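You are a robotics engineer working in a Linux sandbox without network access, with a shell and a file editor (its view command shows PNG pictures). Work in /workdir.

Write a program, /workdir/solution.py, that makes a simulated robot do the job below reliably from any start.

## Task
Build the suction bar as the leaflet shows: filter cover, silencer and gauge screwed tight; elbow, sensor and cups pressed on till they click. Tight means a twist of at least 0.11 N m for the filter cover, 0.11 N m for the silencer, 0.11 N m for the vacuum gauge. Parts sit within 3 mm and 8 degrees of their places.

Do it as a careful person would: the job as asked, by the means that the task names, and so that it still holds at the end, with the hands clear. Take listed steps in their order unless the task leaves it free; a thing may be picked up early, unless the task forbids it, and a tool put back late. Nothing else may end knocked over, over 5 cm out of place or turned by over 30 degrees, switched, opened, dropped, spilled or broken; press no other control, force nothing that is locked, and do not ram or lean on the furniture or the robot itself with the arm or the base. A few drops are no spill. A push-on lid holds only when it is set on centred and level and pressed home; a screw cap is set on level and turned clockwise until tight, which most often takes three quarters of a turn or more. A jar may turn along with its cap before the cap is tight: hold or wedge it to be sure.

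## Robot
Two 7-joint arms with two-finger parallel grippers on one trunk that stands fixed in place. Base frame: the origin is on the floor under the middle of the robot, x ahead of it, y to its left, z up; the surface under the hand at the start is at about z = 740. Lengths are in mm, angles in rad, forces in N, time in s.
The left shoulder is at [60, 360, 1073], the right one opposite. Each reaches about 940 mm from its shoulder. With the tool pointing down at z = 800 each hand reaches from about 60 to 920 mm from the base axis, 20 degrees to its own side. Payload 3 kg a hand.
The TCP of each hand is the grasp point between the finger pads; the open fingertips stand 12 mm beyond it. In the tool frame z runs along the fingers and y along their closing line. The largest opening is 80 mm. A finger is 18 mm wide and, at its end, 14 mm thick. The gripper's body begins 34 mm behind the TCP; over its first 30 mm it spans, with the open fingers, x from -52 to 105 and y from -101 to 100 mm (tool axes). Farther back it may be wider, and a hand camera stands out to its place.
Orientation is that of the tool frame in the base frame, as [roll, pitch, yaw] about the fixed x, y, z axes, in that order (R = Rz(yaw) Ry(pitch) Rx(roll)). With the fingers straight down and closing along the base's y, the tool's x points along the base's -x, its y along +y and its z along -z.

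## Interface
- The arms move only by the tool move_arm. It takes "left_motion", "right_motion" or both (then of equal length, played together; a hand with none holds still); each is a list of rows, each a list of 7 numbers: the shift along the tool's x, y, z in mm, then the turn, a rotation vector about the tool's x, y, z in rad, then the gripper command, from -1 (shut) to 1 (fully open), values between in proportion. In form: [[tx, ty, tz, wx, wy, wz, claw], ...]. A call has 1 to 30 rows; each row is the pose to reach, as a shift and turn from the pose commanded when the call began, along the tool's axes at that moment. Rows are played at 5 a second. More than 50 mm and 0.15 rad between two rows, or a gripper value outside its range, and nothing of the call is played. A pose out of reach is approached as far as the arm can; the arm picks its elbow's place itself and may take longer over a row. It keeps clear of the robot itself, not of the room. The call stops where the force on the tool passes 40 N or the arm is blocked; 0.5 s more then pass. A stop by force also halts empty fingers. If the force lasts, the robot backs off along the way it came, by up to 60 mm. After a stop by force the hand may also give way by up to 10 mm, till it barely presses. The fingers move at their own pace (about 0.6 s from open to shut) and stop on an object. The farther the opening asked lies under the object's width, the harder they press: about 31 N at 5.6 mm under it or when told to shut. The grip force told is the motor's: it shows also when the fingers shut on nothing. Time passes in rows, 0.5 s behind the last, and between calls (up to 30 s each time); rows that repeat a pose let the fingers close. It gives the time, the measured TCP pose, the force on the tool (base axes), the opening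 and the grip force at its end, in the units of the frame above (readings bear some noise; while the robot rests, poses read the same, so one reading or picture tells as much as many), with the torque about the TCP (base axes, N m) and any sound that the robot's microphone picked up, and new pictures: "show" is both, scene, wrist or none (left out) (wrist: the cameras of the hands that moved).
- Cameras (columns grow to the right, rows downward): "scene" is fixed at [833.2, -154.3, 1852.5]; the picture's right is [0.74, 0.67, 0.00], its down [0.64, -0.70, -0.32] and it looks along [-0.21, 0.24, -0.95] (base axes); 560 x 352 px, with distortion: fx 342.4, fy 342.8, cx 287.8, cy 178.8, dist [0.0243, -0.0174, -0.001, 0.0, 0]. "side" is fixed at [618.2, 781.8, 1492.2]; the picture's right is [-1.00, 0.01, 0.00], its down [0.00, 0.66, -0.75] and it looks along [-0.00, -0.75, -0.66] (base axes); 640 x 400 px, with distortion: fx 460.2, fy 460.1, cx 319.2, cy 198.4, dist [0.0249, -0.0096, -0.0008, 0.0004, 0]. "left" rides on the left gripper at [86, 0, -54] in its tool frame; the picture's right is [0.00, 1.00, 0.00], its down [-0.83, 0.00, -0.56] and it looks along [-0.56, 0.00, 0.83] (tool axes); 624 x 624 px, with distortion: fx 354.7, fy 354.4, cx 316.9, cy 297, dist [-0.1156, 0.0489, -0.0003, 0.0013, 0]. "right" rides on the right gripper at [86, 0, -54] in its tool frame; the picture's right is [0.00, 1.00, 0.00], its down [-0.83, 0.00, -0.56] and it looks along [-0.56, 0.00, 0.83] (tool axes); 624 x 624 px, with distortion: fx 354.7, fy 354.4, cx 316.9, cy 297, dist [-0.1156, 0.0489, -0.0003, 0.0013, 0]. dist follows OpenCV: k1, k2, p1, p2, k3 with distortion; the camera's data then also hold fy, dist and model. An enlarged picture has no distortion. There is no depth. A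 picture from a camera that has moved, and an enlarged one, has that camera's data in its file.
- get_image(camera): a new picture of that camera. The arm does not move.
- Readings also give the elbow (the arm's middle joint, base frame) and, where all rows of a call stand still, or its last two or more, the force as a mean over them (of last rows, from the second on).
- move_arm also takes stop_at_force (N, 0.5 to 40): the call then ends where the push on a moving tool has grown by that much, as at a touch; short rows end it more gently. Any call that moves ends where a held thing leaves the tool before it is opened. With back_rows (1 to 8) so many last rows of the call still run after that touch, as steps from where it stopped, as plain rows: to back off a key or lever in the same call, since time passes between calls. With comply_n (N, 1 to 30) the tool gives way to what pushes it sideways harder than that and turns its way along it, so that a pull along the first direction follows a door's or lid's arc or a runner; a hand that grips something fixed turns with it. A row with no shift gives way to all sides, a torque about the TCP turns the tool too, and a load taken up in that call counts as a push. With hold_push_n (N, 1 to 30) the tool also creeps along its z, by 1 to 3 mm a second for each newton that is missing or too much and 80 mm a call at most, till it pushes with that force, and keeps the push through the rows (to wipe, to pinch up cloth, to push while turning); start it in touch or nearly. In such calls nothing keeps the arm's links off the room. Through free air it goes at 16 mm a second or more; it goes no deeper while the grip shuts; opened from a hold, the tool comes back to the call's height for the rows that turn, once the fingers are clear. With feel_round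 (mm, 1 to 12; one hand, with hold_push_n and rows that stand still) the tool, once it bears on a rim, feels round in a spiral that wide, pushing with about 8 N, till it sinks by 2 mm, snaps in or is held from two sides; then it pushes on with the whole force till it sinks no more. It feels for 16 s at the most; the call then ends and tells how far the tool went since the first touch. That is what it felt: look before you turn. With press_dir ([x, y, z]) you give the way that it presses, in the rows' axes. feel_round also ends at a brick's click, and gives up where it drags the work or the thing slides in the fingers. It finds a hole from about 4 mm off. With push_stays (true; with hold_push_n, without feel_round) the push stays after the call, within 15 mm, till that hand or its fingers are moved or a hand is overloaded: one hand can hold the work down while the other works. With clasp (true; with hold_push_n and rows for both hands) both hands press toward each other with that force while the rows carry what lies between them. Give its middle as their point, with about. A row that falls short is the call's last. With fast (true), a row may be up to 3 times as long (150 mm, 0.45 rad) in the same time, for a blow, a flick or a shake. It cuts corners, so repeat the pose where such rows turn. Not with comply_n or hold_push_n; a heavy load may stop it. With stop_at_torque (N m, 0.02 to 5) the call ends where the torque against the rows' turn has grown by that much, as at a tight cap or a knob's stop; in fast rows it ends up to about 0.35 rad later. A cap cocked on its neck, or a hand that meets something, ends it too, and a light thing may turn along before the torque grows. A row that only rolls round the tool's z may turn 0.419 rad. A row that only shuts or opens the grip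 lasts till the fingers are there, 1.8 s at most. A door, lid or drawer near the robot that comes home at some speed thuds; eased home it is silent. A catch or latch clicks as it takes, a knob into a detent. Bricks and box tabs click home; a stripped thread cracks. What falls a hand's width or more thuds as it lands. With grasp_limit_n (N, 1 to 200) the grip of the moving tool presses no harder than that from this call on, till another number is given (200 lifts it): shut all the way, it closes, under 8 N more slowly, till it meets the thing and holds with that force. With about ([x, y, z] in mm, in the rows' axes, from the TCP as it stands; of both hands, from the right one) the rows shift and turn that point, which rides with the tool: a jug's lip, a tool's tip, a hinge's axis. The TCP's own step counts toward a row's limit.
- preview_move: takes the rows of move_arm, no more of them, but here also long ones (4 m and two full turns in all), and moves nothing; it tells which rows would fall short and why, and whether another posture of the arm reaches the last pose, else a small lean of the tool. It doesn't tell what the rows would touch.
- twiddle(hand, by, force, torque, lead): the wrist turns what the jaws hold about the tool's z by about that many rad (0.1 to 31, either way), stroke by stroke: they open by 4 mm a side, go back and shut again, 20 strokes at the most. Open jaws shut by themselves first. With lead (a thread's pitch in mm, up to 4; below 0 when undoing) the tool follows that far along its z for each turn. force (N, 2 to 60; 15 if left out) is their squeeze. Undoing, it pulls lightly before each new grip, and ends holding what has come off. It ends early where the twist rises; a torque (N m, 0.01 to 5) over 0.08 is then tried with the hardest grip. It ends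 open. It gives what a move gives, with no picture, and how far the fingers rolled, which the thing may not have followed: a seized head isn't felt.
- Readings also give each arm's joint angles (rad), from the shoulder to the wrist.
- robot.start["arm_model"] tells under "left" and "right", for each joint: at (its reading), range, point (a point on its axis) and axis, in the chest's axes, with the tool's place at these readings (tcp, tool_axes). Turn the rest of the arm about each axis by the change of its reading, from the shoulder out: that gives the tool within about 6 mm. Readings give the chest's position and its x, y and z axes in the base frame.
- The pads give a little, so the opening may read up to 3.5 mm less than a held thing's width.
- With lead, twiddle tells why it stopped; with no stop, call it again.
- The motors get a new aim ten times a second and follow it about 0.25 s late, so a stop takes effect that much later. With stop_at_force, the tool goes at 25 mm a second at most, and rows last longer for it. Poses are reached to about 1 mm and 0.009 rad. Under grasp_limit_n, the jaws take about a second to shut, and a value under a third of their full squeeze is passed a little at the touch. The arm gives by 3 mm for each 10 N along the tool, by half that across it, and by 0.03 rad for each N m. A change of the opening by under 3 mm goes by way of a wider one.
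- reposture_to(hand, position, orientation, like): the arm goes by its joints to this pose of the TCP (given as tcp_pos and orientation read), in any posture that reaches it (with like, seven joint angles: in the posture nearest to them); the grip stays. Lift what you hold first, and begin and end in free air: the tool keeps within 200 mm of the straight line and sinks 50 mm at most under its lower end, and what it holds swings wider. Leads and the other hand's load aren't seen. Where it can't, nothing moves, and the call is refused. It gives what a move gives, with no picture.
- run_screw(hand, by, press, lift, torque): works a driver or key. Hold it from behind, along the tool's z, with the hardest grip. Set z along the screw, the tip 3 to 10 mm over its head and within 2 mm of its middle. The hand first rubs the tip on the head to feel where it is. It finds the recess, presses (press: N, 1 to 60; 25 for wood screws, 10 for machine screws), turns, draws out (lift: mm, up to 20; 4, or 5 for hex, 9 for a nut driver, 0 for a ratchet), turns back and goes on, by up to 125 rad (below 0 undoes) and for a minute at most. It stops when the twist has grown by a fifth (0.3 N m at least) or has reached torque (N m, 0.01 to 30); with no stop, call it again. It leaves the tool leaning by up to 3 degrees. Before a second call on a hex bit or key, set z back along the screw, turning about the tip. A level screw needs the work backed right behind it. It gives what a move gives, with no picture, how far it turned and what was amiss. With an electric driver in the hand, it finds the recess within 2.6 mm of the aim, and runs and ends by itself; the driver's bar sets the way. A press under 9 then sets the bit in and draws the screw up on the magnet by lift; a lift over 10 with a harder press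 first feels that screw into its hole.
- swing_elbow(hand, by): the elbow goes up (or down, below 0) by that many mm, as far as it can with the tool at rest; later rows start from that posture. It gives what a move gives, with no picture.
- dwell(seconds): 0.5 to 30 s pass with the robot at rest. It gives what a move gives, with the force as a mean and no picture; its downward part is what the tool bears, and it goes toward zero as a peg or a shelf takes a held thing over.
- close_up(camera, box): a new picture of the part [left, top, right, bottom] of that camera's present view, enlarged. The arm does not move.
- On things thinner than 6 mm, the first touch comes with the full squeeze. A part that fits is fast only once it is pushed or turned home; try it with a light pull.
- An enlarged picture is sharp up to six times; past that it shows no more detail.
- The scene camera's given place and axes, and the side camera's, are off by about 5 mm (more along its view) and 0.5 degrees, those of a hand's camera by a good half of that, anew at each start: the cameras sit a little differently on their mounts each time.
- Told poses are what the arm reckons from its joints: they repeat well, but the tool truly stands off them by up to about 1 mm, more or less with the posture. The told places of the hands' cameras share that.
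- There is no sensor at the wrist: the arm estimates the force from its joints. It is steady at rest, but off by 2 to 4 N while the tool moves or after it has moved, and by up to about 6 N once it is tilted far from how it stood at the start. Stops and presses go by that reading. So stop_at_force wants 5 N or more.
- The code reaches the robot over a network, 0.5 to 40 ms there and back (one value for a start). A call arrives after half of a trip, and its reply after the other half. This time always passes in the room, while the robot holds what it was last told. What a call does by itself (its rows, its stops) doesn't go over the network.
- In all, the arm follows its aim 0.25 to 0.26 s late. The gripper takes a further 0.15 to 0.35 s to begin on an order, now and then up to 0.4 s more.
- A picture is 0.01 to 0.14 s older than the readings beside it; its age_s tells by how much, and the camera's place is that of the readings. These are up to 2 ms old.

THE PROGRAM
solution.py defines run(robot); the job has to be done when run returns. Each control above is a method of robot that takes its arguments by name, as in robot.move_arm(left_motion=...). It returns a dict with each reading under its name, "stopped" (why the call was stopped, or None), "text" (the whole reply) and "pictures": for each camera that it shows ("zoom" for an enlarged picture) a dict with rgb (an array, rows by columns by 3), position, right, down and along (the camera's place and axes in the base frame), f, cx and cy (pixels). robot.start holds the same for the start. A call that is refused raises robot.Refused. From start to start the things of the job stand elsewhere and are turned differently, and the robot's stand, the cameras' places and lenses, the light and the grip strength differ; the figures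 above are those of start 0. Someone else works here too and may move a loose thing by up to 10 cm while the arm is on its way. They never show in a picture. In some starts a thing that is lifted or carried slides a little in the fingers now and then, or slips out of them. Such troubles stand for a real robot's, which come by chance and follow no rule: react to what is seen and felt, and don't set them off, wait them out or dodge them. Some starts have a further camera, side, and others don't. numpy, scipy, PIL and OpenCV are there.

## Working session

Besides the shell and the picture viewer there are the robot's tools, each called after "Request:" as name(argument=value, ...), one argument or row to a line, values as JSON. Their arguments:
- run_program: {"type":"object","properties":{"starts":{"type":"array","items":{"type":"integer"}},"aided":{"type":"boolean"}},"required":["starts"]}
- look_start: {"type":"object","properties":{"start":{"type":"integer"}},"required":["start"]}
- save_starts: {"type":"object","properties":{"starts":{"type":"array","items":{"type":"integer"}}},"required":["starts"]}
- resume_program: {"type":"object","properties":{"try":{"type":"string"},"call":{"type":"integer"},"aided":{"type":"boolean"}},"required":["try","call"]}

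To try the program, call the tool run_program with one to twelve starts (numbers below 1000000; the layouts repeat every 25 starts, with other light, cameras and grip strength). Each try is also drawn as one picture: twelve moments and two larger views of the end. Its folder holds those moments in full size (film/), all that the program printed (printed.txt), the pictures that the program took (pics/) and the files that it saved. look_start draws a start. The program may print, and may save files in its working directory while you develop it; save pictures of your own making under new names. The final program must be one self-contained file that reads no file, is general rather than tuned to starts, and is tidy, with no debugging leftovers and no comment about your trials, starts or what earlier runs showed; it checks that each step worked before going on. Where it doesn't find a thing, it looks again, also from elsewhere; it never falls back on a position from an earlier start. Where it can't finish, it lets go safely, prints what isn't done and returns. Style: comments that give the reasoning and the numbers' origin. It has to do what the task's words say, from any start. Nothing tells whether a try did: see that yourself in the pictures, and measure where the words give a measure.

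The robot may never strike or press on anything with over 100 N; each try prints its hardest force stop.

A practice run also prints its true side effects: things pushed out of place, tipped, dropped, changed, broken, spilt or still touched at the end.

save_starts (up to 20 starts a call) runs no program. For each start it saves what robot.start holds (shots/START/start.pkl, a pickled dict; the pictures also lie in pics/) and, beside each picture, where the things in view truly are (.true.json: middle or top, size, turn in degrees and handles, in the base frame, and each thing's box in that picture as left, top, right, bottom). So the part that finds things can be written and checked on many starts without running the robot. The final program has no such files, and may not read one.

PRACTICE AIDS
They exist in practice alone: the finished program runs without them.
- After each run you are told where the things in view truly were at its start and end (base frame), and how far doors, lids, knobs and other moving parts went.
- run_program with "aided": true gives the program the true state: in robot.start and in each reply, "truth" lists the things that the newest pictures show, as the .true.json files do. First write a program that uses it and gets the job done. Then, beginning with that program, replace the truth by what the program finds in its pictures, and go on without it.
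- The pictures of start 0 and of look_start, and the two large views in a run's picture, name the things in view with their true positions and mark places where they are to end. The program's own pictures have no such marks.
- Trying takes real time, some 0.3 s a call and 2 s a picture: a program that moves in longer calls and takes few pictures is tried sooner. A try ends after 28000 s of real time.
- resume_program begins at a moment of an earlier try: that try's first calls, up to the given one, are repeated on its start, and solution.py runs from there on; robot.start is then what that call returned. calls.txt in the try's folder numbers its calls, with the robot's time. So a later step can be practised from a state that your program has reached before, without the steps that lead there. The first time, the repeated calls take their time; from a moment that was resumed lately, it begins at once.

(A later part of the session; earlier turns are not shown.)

View /workdir/tmp/m0.png

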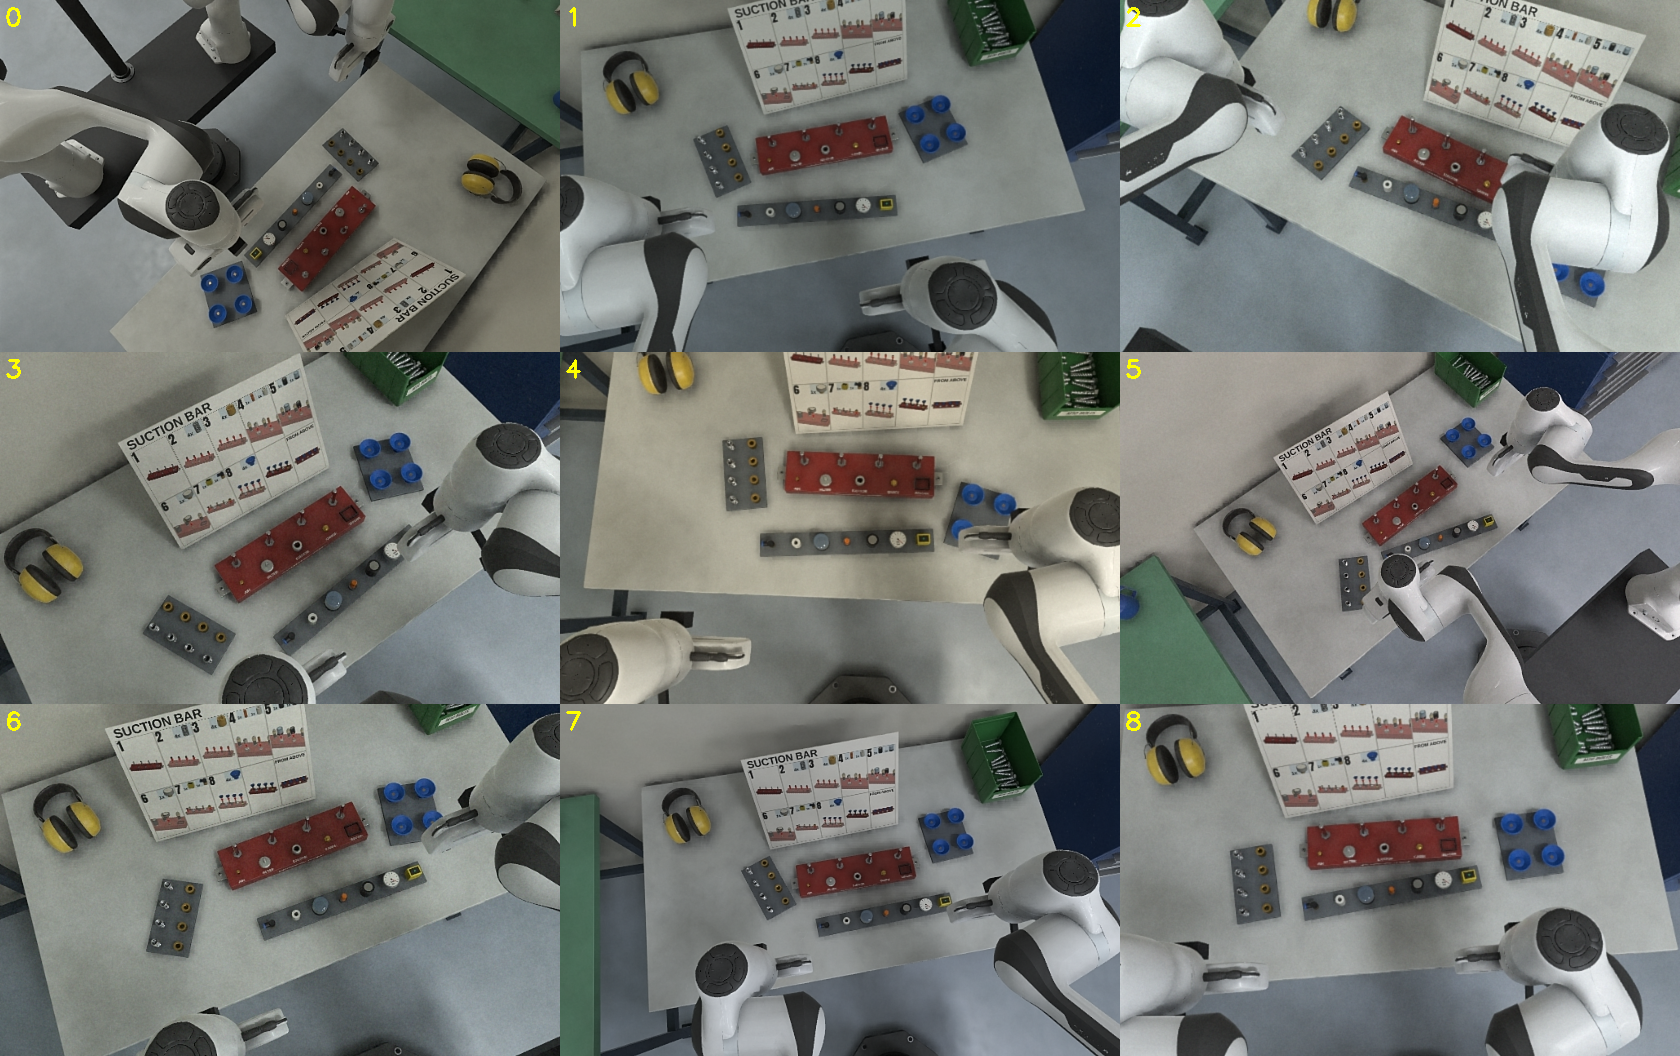

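View /workdir/tmp/m1.png

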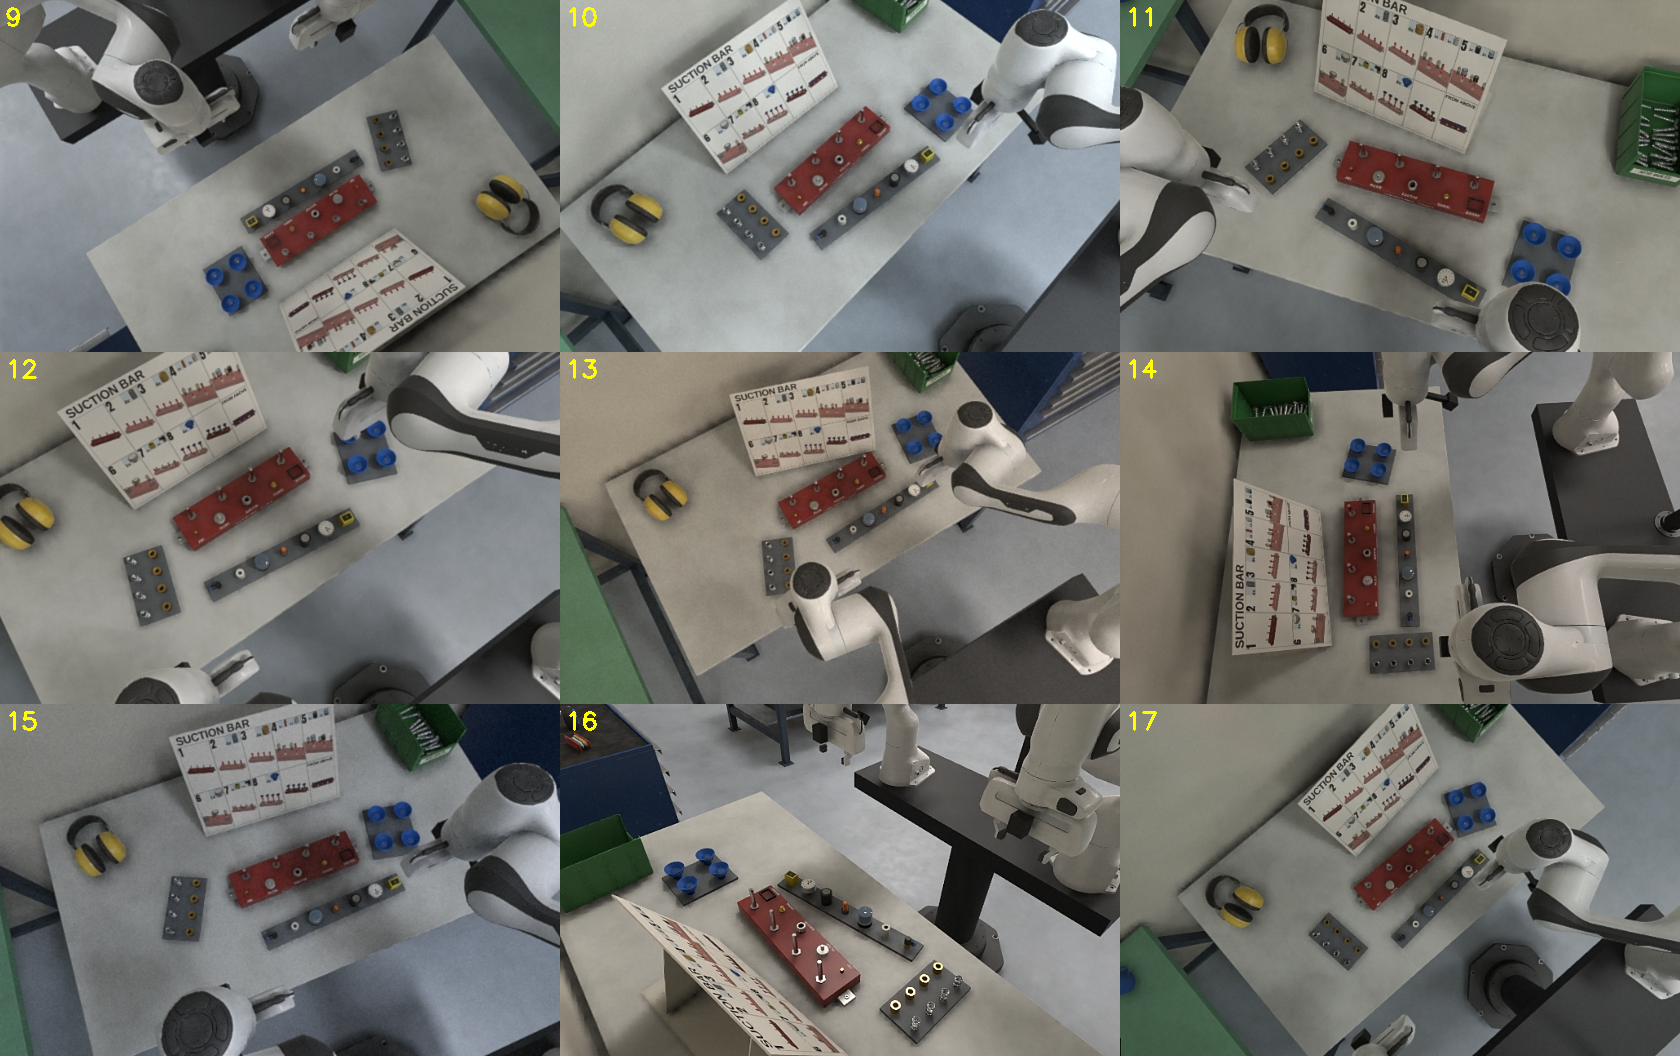

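```bash
cd /workdir; cat > tmp/lay.py <<'E'
import json,glob,numpy as np
names=set()
for s in range(25):
    T={}
    for f in glob.glob(f'shots/{s}/pics/*.true.json'):
        for t in json.load(open(f))['things']:
            T[(t['name'],tuple(t['centre']))]=t
            names.add(t['name'])
    def g(n): 
        L=[t for k,t in T.items() if k[0]==n]
        return np.mean([t['centre'] for t in L],0).round().astype(int).tolist(), sorted(set(t['yaw'] for t in L)), len(L)
    print(s,'bush',g('brass bush'),'cup',g('suction cup'),'ej',g('ejector cartridge'),'elb',g('air elbow'))
print(names)
E
python3 tmp/lay.py
cat > solution.py <<'E'
import numpy as np, pickle
from scipy.spatial.transform import Rotation as Rot
def run(robot):
    print([m for m in dir(robot) if not m.startswith('_')])
    print(robot.start.get('truth'))
    r=robot.close_up(camera='right', box=[235,290,555,560])
    print(r['text']); print({k:(v if k!='rgb' else v.shape) for k,v in r['pictures']['zoom'].items()})
    print(r.keys())
    r=robot.close_up(camera='right', box=[320,210,470,330])
    r=robot.close_up(camera='right', box=[460,210,620,330])
    r=robot.close_up(camera='right', box=[305,120,465,220])
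    r=robot.close_up(camera='right', box=[460,120,620,220])
    print(r['text'])
E
```

```text
0 bush ([678, 296, 757], [-96.0], 4) cup ([697, -286, 765], [-118.0], 4) ej ([680, 37, 766], [-90.0], 1) elb ([681, 223, 763], [-90.0], 1)
1 bush ([828, 306, 757], [-76.0], 4) cup ([806, -255, 765], [-77.0], 4) ej ([638, 99, 766], [-97.0], 1) elb ([660, 283, 763], [-97.0], 1)
2 bush ([720, 330, 757], [-102.0], 4) cup ([721, -280, 765], [-87.0], 4) ej ([694, 53, 766], [-84.0], 1) elb ([674, 238, 763], [-84.0], 1)
3 bush ([776, 332, 757], [-64.0], 4) cup ([842, -268, 765], [-111.0], 4) ej ([645, -5, 766], [-85.0], 1) elb ([629, 181, 763], [-85.0], 1)
4 bush ([808, 310, 757], [-82.0], 4) cup ([710, -244, 765], [-106.0], 4) ej ([643, 75, 766], [-86.0], 1) elb ([630, 261, 763], [-86.0], 1)
5 bush ([698, 352, 757], [-122.0], 4) cup ([874, -282, 765], [-90.0], 4) ej ([646, 51, 766], [-109.0], 1) elb ([708, 227, 763], [-109.0], 1)
6 bush ([736, 355, 757], [-120.0], 4) cup ([785, -262, 765], [-103.0], 4) ej ([639, -10, 766], [-92.0], 1) elb ([644, 175, 763], [-92.0], 1)
7 bush ([821, 299, 757], [-70.0], 4) cup ([883, -259, 765], [-86.0], 4) ej ([666, -15, 766], [-89.0], 1) elb ([662, 171, 763], [-89.0], 1)
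8 bush ([740, 334, 757], [-84.0], 4) cup ([783, -295, 765], [-86.0], 4) ej ([690, 39, 766], [-84.0], 1) elb ([669, 224, 763], [-84.0], 1)
9 bush ([715, 349, 757], [-109.0], 4) cup ([826, -259, 765], [-91.0], 4) ej ([709, 58, 766], [-92.0], 1) elb ([714, 244, 763], [-92.0], 1)
10 bush ([834, 307, 757], [-90.0], 4) cup ([702, -282, 765], [-90.0], 4) ej ([651, 42, 766], [-97.0], 1) elb ([674, 227, 763], [-97.0], 1)
11 bush ([774, 346, 757], [-116.0], 4) cup ([709, -277, 765], [-95.0], 4) ej ([637, 37, 766], [-104.0], 1) elb ([681, 218, 763], [-104.0], 1)
12 bush ([740, 334, 757], [-104.0], 4) cup ([738, -298, 765], [-111.0], 4) ej ([628, 45, 766], [-96.0], 1) elb ([648, 230, 763], [-96.0], 1)
13 bush ([666, 301, 757], [-113.0], 4) cup ([830, -307, 765], [-98.0], 4) ej ([659, -57, 766], [-87.0], 1) elb ([651, 129, 763], [-87.0], 1)
14 bush ([699, 308, 757], [-90.0], 4) cup ([779, -281, 765], [-104.0], 4) ej ([668, 56, 766], [-91.0], 1) elb ([671, 242, 763], [-91.0], 1)
15 bush ([810, 350, 757], [-116.0], 4) cup ([816, -260, 765], [-103.0], 4) ej ([658, -8, 766], [-88.0], 1) elb ([652, 178, 763], [-88.0], 1)
16 bush ([683, 324, 757], [-87.0], 4) cup ([884, -300, 765], [-88.0], 4) ej ([659, 55, 766], [-76.0], 1) elb ([615, 235, 763], [-76.0], 1)
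17 bush ([763, 359, 757], [-82.0], 4) cup ([806, -244, 765], [-112.0], 4) ej ([644, 31, 766], [-86.0], 1) elb ([631, 217, 763], [-86.0], 1)
18 bush ([825, 311, 757], [-89.0], 4) cup ([736, -248, 765], [-105.0], 4) ej ([634, 86, 766], [-82.0], 1) elb ([609, 270, 763], [-82.0], 1)
19 bush ([818, 302, 757], [-82.0], 4) cup ([756, -296, 765], [-126.0], 4) ej ([636, 78, 766], [-96.0], 1) elb ([657, 263, 763], [-96.0], 1)
20 bush ([767, 316, 757], [-62.0], 4) cup ([824, -269, 765], [-113.0], 4) ej ([645, 11, 766], [-87.0], 1) elb ([634, 197, 763], [-87.0], 1)
21 bush ([740, 347, 757], [-99.0], 4) cup ([711, -294, 765], [-103.0], 4) ej ([645, 63, 766], [-90.0], 1) elb ([647, 249, 763], [-90.0], 1)
22 bush ([801, 340, 757], [-79.0], 4) cup ([770, -286, 765], [-53.0], 4) ej ([675, 44, 766], [-98.0], 1) elb ([701, 228, 763], [-98.0], 1)
23 bush ([703, 328, 757], [-93.0], 4) cup ([730, -293, 765], [-92.0], 4) ej ([678, 51, 766], [-94.0], 1) elb ([691, 237, 763], [-94.0], 1)
24 bush ([840, 333, 757], [-80.0], 4) cup ([751, -247, 765], [-93.0], 4) ej ([641, 73, 766], [-90.0], 1) elb ([639, 259, 763], [-90.0], 1)
{'filter cover', 'suction cup', 'white filter', 'ejector cartridge', 'coil spring', 'brass bush', 'air elbow'}
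```

Request:
run_program(
  starts=[0],
  aided=true,
)

```text
start 0: the program ran to its end; ended at 0 s after 5 calls; force stops 0; side effects: none; picture: runs/003_start0/film.png
truly, at the start (base frame, mm): coil spring middle [616.0, 356.0, 763.0], turned -96.0 degrees; brass bush middle [610.0, 304.0, 757.0], turned -96.0 degrees; coil spring middle [661.0, 351.0, 763.0], turned -96.0 degrees; brass bush middle [656.0, 299.0, 757.0], turned -96.0 degrees; coil spring middle [707.0, 346.0, 763.0], turned -96.0 degrees; brass bush middle [701.0, 294.0, 757.0], turned -96.0 degrees; coil spring middle [753.0, 341.0, 763.0], turned -96.0 degrees; brass bush middle [747.0, 289.0, 757.0], turned -96.0 degrees; white filter middle [680.0, 157.0, 761.0], turned -90.0 degrees; ejector cartridge middle [680.0, 37.0, 766.0], turned -90.0 degrees; suction cup middle [676.0, -230.0, 765.0], turned -118.0 degrees; suction cup middle [755.0, -272.0, 765.0], turned -118.0 degrees; suction cup middle [639.0, -299.0, 765.0], turned -118.0 degrees; suction cup middle [718.0, -341.0, 765.0], turned -118.0 degrees; air elbow middle [681.0, 223.0, 763.0], turned -90.0 degrees; filter cover middle [680.0, 97.0, 769.0], turned -90.0 degrees
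truly, at the end (base frame, mm): coil spring middle [616.0, 356.0, 763.0], turned -96.0 degrees; brass bush middle [610.0, 304.0, 757.0], turned -96.0 degrees; coil spring middle [661.0, 351.0, 763.0], turned -96.0 degrees; brass bush middle [656.0, 299.0, 757.0], turned -96.0 degrees; coil spring middle [707.0, 346.0, 763.0], turned -96.0 degrees; brass bush middle [701.0, 294.0, 757.0], turned -96.0 degrees; coil spring middle [753.0, 341.0, 763.0], turned -96.0 degrees; brass bush middle [747.0, 289.0, 757.0], turned -96.0 degrees; white filter middle [680.0, 157.0, 761.0], turned -90.0 degrees; ejector cartridge middle [680.0, 37.0, 766.0], turned -90.0 degrees; suction cup middle [676.0, -230.0, 765.0], turned -118.0 degrees; suction cup middle [755.0, -272.0, 765.0], turned -118.0 degrees; suction cup middle [639.0, -299.0, 765.0], turned -118.0 degrees; suction cup middle [718.0, -341.0, 765.0], turned -118.0 degrees; air elbow middle [681.0, 223.0, 763.0], turned -90.0 degrees; filter cover middle [680.0, 97.0, 769.0], turned -90.0 degrees
18.0], 'yaw': -96.0, 'tilt': 0, 'foot_top_z': [748.0, 766.0]}, {'name': 'coil spring', 'centre': [661.0, 351.0, 763.0], 'size': [17.0, 16.0, 30.0], 'yaw': -96.0, 'tilt': 0, 'foot_top_z': [748.0, 778.0]}, {'name': 'brass bush', 'centre': [656.0, 299.0, 757.0], 'size': [20.0, 19.0, 18.0], 'yaw': -96.0, 'tilt': 0, 'foot_top_z': [748.0, 766.0]}, {'name': 'coil spring', 'centre': [707.0, 346.0, 763.0], 'size': [17.0, 16.0, 30.0], 'yaw': -96.0, 'tilt': 0, 'foot_top_z': [748.0, 778.0]}, {'name': 'brass bush', 'centre': [701.0, 294.0, 757.0], 'size': [20.0, 19.0, 18.0], 'yaw': -96.0, 'tilt': 0, 'foot_top_z': [748.0, 766.0]}, {'name': 'coil spring', 'centre': [753.0, 341.0, 763.0], 'size': [17.0, 16.0, 30.0], 'yaw': -96.0, 'tilt': 0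, 'foot_top_z': [748.0, 778.0]}, {'name': 'brass bush', 'centre': [747.0, 289.0, 757.0], 'size': [20.0, 19.0, 18.0], 'yaw': -96.0, 'tilt': 0, 'foot_top_z': [748.0, 766.0]}, {'name': 'white filter', 'centre': [680.0, 157.0, 761.0], 'size': [20.0, 19.0, 26.0], 'yaw': -90.0, 'tilt': 0, 'foot_top_z': [748.0, 774.0]}, {'name': 'ejector cartridge', 'centre': [680.0, 37.0, 766.0], 'size': [12.0, 12.0, 36.0], 'yaw': -90.0, 'tilt': 0, 'foot_top_z': [748.0, 784.0]}, {'name': 'suction cup', 'centre': [676.0, -230.0, 765.0], 'size': [52.0, 52.0, 35.0], 'yaw': -118.0, 'tilt': 0, 'foot_top_z': [748.0, 783.0]}, {'name': 'suction cup', 'centre': [755.0, -272.0, 765.0], 'size': [52.0, 52.0, 35.0], 'yaw': -118.0, 'tilt': 0, 'foot_top_z': [748.0, 783.0]}, {'name': 'suction cup', 'centre': [639.0, -299.0, 765.0], 'size': [52.0, 52.0, 35.0], 'yaw': -118.0, 'tilt': 0, 'foot_top_z': [748.0, 783.0]}, {'name': 'suction cup', 'centre': [718.0, -341.0, 765.0], 'size': [52.0, 52.0, 35.0], 'yaw': -118.0, 'tilt': 0, 'foot_top_z': [748.0, 783.0]}, {'name': 'air elbow', 'centre': [681.0, 223.0, 763.0], 'size': [28.0, 16.0, 30.0], 'yaw': -90.0, 'tilt': 0, 'foot_top_z': [748.0, 778.0]}, {'name': 'filter cover', 'centre': [680.0, 97.0, 769.0], 'size': [37.0, 36.0, 43.0], 'yaw': -90.0, 'tilt': 0, 'foot_top_z': [748.0, 791.0]}]
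1.83 times; it has an f, cx and cy of its own
{'position': array([ 573.2, -160.2, 1172.8]), 'right': array([-0.    ,  1.    , -0.0013]), 'down': array([8.265e-01, 7.000e-04, 5.629e-01]), 'along': array([ 0.5629, -0.001 , -0.8265]), 'f': 647.5, 'cx': 159.1, 'cy': 60.9, 'age_s': 0.043, 'rgb': (624, 624, 3)}
dict_keys(['stopped', 'text', '1.83 times; it has an f, cx and cy of its own', 'truth', 'pictures'])
3.51 times; it has an f, cx and cy of its own
```

```bash
cd /workdir; ls -R runs; head -c 600 runs/003_start0/printed.txt; cat runs/003_start0/calls.txt
```

```text
runs:
003_start0

runs/003_start0:
calls.txt
film
film.png
pics
printed.txt
solution.py

runs/003_start0/film:
00_0s.png
01_0s.png
02_0s.png
03_0s.png
04_0s.png
05_0s.png
06_0s.png
07_0s.png
08_0s.png
09_0s.png
10_0s.png
11_0s.png

runs/003_start0/pics:
000_left.json
000_left.png
000_right.json
000_right.png
000_scene.json
000_scene.png
000_side.json
000_side.png
001_zoom.json
001_zoom.png
002_zoom.json
002_zoom.png
003_zoom.json
003_zoom.png
004_zoom.json
004_zoom.png
005_zoom.json
005_zoom.png
['Refused', 'start']
[{'name': 'coil spring', 'centre': [616.0, 356.0, 763.0], 'size': [17.0, 16.0, 30.0], 'yaw': -96.0, 'tilt': 0, 'foot_top_z': [748.0, 778.0]}, {'name': 'brass bush', 'centre': [610.0, 304.0, 757.0], 'size': [20.0, 19.0, 18.0], 'yaw': -96.0, 'tilt': 0, 'foot_top_z': [748.0, 766.0]}, {'name': 'coil spring', 'centre': [661.0, 351.0, 763.0], 'size': [17.0, 16.0, 30.0], 'yaw': -96.0, 'tilt': 0, 'foot_top_z': [748.0, 778.0]}, {'name': 'brass bush', 'centre': [656.0, 299.0, 757.0], 'size': [20.0, 19.0, 18.0], 'yaw': -96.0, 'tilt': 0, 'foot_top_z': [748.0, 766.0]}, {'name': 'coil s1 0.1 s close_up
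2 0.1 s close_up
3 0.1 s close_up
4 0.2 s close_up
5 0.2 s close_up
```

View /workdir/runs/003_start0/film.png

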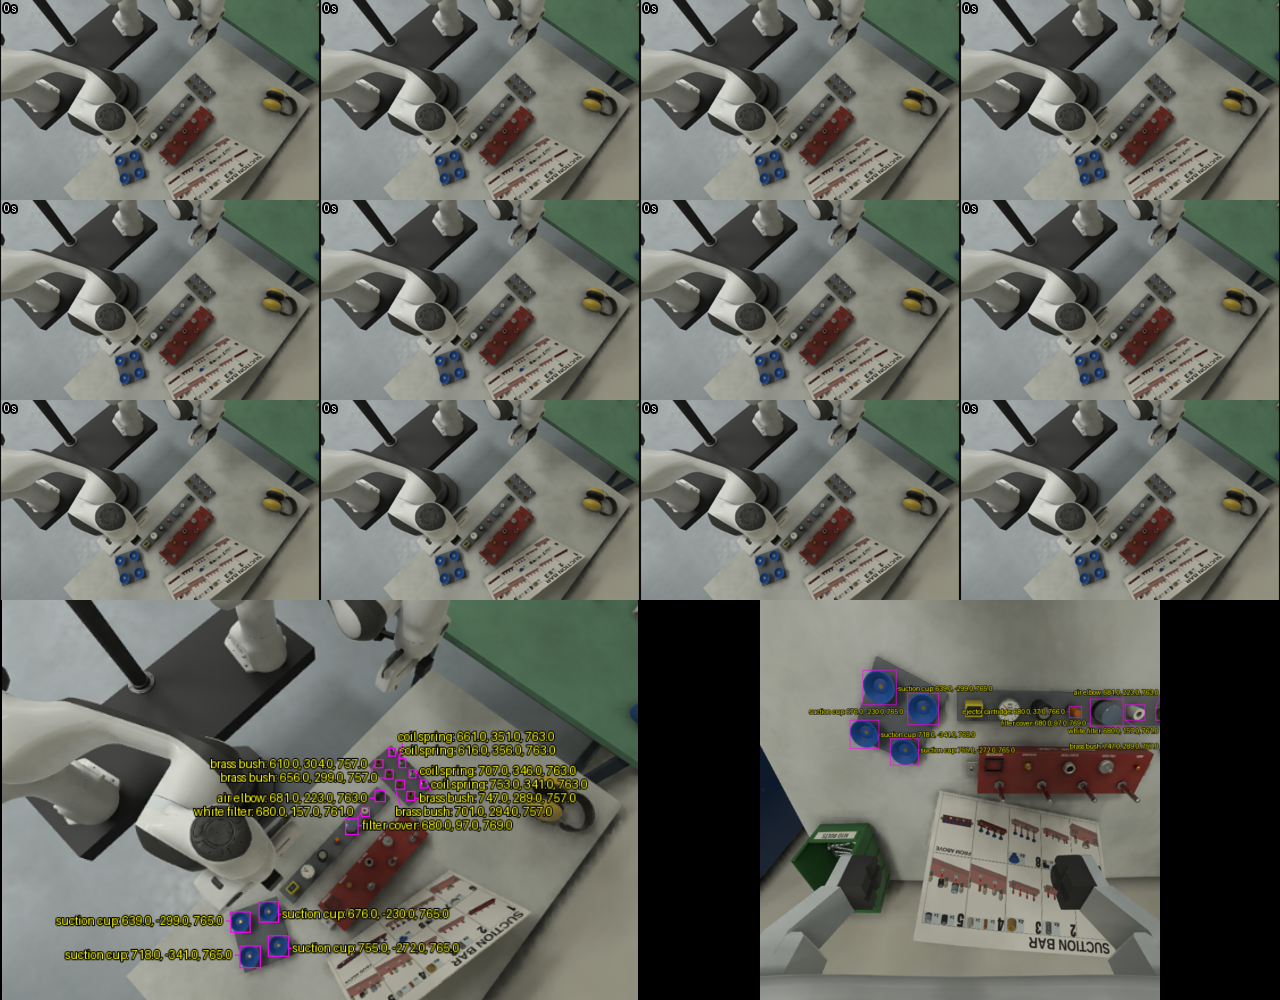

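```bash
cd /workdir; cat > tmp/lib0.py <<'E'
import numpy as np, pickle, cv2
from scipy.spatial.transform import Rotation as Rot
def down(yaw=0.0, pitch=0.0):
    return Rot.from_euler('z', yaw).as_matrix() @ Rot.from_euler('y', pitch).as_matrix() @ np.diag([-1.,1,-1])
class Arm:
    def __init__(s, robot, side):
        s.robot, s.side, s.last, s.claw = robot, side, robot.start, 1.0
    def get(s,k): return s.last[f'{s.side}_{k}']
    @property
    def pos(s): return np.array(s.get('tcp_pos'),float)
    @property
    def R(s): return Rot.from_euler('xyz', s.get('orientation')).as_matrix()
    def rows(s, rows, **kw):
        s.last = s.robot.move_arm(**{f'{s.side}_motion': [list(map(float,r)) for r in rows]}, **kw)
        return s.last
    def go(s, p, R=None, claw=None, step=40, **kw):
        if claw is not None: s.claw=claw
        R0=s.R
        R = R0 if R is None else R
        d=R0.T@(np.array(p,float)-s.pos); w=Rot.from_matrix(R0.T@R).as_rotvec()
        n=int(max(1,np.ceil(np.linalg.norm(d)/step),np.ceil(np.linalg.norm(w)/0.13)))
        return s.rows([[*(d*k/n),*(w*k/n),s.claw] for k in range(1,n+1)], **kw)
def project(pic,P):
    P=np.atleast_2d(P)-pic['position']
    z=P@pic['along']; x=P@pic['right']/z; y=P@pic['down']/z
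    if 'dist' in pic:
        k1,k2,p1,p2,k3=pic['dist']; r2=x*x+y*y; g=1+k1*r2+k2*r2**2+k3*r2**3
        x,y=x*g+2*p1*x*y+p2*(r2+2*x*x), y*g+p1*(r2+2*y*y)+2*p2*x*y
    return np.c_[pic['f']*x+pic['cx'], pic.get('fy',pic['f'])*y+pic['cy']]
def zoom(robot,cam,pic,P,half):
    u,v=project(pic,P)[0]
    H,W=pic['rgb'].shape[:2]
    u=np.clip(u,half,W-half); v=np.clip(v,half,H-half)
    return robot.close_up(camera=cam, box=[int(u-half),int(v-half),int(u+half),int(v+half)])['pictures']['zoom']
E
cat tmp/lib0.py > solution.py; cat >> solution.py <<'E'
def run(robot):
    R=Arm(robot,'right'); L=Arm(robot,'left')
    L.go([450,520,1050])
    r=R.go([760,20,1000],down(0,-0.35),show='wrist'); print(r['text'])
    for b in [(60,100,320,360),(300,100,560,360),(60,250,320,510),(300,250,560,510)]:
        robot.close_up(camera='right',box=list(b))
    for y in [-90,30,150]:
        r=R.go([730,y,880],down(0,-0.2),show='wrist')
    for y in [200,100,0,-110]:
        r=R.go([660,y,830],down(0,-0.2),show='wrist')
    print(r['text'])
E
```

```text
(no output)
```

Request:
run_program(
  starts=[0],
  aided=true,
)

```text
start 0: the program ran to its end; ended at 14 s after 13 calls; force stops 0; side effects: none; picture: runs/004_start0/film.png
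truly, at the start (base frame, mm): coil spring middle [616.0, 356.0, 763.0], turned -96.0 degrees; brass bush middle [610.0, 304.0, 757.0], turned -96.0 degrees; coil spring middle [661.0, 351.0, 763.0], turned -96.0 degrees; brass bush middle [656.0, 299.0, 757.0], turned -96.0 degrees; coil spring middle [707.0, 346.0, 763.0], turned -96.0 degrees; brass bush middle [701.0, 294.0, 757.0], turned -96.0 degrees; coil spring middle [753.0, 341.0, 763.0], turned -96.0 degrees; brass bush middle [747.0, 289.0, 757.0], turned -96.0 degrees; white filter middle [680.0, 157.0, 761.0], turned -90.0 degrees; ejector cartridge middle [680.0, 37.0, 766.0], turned -90.0 degrees; suction cup middle [676.0, -230.0, 765.0], turned -118.0 degrees; suction cup middle [755.0, -272.0, 765.0], turned -118.0 degrees; suction cup middle [639.0, -299.0, 765.0], turned -118.0 degrees; suction cup middle [718.0, -341.0, 765.0], turned -118.0 degrees; air elbow middle [681.0, 223.0, 763.0], turned -90.0 degrees; filter cover middle [680.0, 97.0, 769.0], turned -90.0 degrees
truly, at the end (base frame, mm): coil spring middle [616.0, 356.0, 763.0], turned -96.0 degrees; brass bush middle [610.0, 304.0, 757.0], turned -96.0 degrees; coil spring middle [661.0, 351.0, 763.0], turned -96.0 degrees; brass bush middle [656.0, 299.0, 757.0], turned -96.0 degrees; coil spring middle [707.0, 346.0, 763.0], turned -96.0 degrees; brass bush middle [701.0, 294.0, 757.0], turned -96.0 degrees; coil spring middle [753.0, 341.0, 763.0], turned -96.0 degrees; brass bush middle [747.0, 289.0, 757.0], turned -96.0 degrees; white filter middle [680.0, 157.0, 761.0], turned -90.0 degrees; ejector cartridge middle [680.0, 37.0, 766.0], turned -90.0 degrees; suction cup middle [676.0, -230.0, 765.0], turned -118.0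 degrees; suction cup middle [755.0, -272.0, 765.0], turned -118.0 degrees; suction cup middle [639.0, -299.0, 765.0], turned -118.0 degrees; suction cup middle [718.0, -341.0, 765.0], turned -118.0 degrees; air elbow middle [681.0, 223.0, 763.0], turned -90.0 degrees; filter cover middle [680.0, 97.0, 769.0], turned -90.0 degrees
clock: 3.3
left_tcp_pos: [449.0, 519.4, 1050.4]
left_orientation: [-3.142, 0.0, 3.141]
left_contact_force: [-0.3, 0.4, 0.0]
left_moment: [-0.08, 0.08, -0.02]
left_gripper_width: 80.1
left_gripper_force: 0.1
left_joint angles: [-0.194, -0.367, -0.188, 2.508, -0.08, 0.995, -0.326]
left_elbow: [20.1, 367.9, 1396.9]
right_tcp_pos: [759.9, 20.2, 1000.3]
right_orientation: [3.138, 0.347, 3.135]
right_contact_force: [-1.1, -1.1, 0.1]
right_moment: [-0.06, 0.0, 0.23]
right_gripper_width: 80.1
right_gripper_force: 0.1
right_joint angles: [0.494, 0.712, 0.042, 1.293, -0.264, 0.848, 0.675]
right_elbow: [295.1, -229.0, 1258.2]
right joints allow a turn about the tool's z of: [1.745, -4.538]
chest position: [-0.2, -0.3, 1072.8]
chest axes: [[1.0, 0.0, 0.0001], [0.0, 1.0, 0.0002], [-0.0001, -0.0002, 1.0]]
clock: 13.6
left_tcp_pos: [449.6, 519.4, 1049.9]
left_orientation: [-3.142, 0.0, 3.141]
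left_contact_force: [0.0, -0.2, -0.8]
left_moment: [-0.09, 0.06, 0.14]
left_gripper_width: 80.1
left_gripper_force: 0.0
left_joint angles: [-0.194, -0.365, -0.188, 2.506, -0.08, 0.995, -0.326]
left_elbow: [21.0, 368.1, 1396.9]
right_tcp_pos: [659.8, -110.0, 830.1]
right_orientation: [3.138, 0.194, 3.14]
right_contact_force: [-0.8, -0.3, -0.7]
right_moment: [-0.16, -0.08, 0.11]
right_gripper_width: 80.1
right_gripper_force: 0.1
right_joint angles: [0.459, 0.588, -0.061, 1.962, -0.099, 0.415, 0.501]
right_elbow: [280.9, -257.0, 1290.1]
right joints allow a turn about the tool's z of: [2.269, -4.712]
chest position: [0.0, -0.3, 1072.8]
chest axes: [[1.0, -0.0002, 0.0], [0.0002, 1.0, 0.0001], [0.0, -0.0001, 1.0]]
```

```bash
cd /workdir; ls runs/004_start0/pics; cat > tmp/mg.py <<'E'
import sys,cv2,numpy as np,os
# usage: mg.py out cols scale rot files...
out,cols,sc,rot=sys.argv[1],int(sys.argv[2]),float(sys.argv[3]),int(sys.argv[4])
ims=[]
for f in sys.argv[5:]:
    im=cv2.imread(f)
    if rot: im=im[::-1,::-1].copy()
    im=cv2.resize(im,None,fx=sc,fy=sc,interpolation=cv2.INTER_AREA if sc<1 else cv2.INTER_CUBIC)
    cv2.putText(im,os.path.basename(f)[:-4],(3,14),0,0.45,(0,255,255),1)
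    ims.append(im)
H=max(i.shape[0] for i in ims);W=max(i.shape[1] for i in ims)
ims=[cv2.copyMakeBorder(i,0,H-i.shape[0],0,W-i.shape[1],0) for i in ims]
while len(ims)%cols: ims.append(np.zeros_like(ims[0]))
cv2.imwrite(out,np.vstack([np.hstack(ims[i:i+cols]) for i in range(0,len(ims),cols)]))
E
P=runs/004_start0/pics; python3 tmp/mg.py tmp/a.png 2 1 1 $(ls -r $P/*zoom.png); python3 tmp/mg.py tmp/b.png 2 1 1 $(ls $P/*right.png | sed -n 2,5p);  python3 tmp/mg.py tmp/c.png 2 1 1 $(ls $P/*right.png | sed -n 6,9p)
```

```text
000_left.json
000_left.png
000_right.json
000_right.png
000_scene.json
000_scene.png
000_side.json
000_side.png
002_right.json
002_right.png
003_zoom.json
003_zoom.png
004_zoom.json
004_zoom.png
005_zoom.json
005_zoom.png
006_zoom.json
006_zoom.png
007_right.json
007_right.png
008_right.json
008_right.png
010_right.json
010_right.png
011_right.json
011_right.png
012_right.json
012_right.png
013_right.json
013_right.png
015_right.json
015_right.png
```

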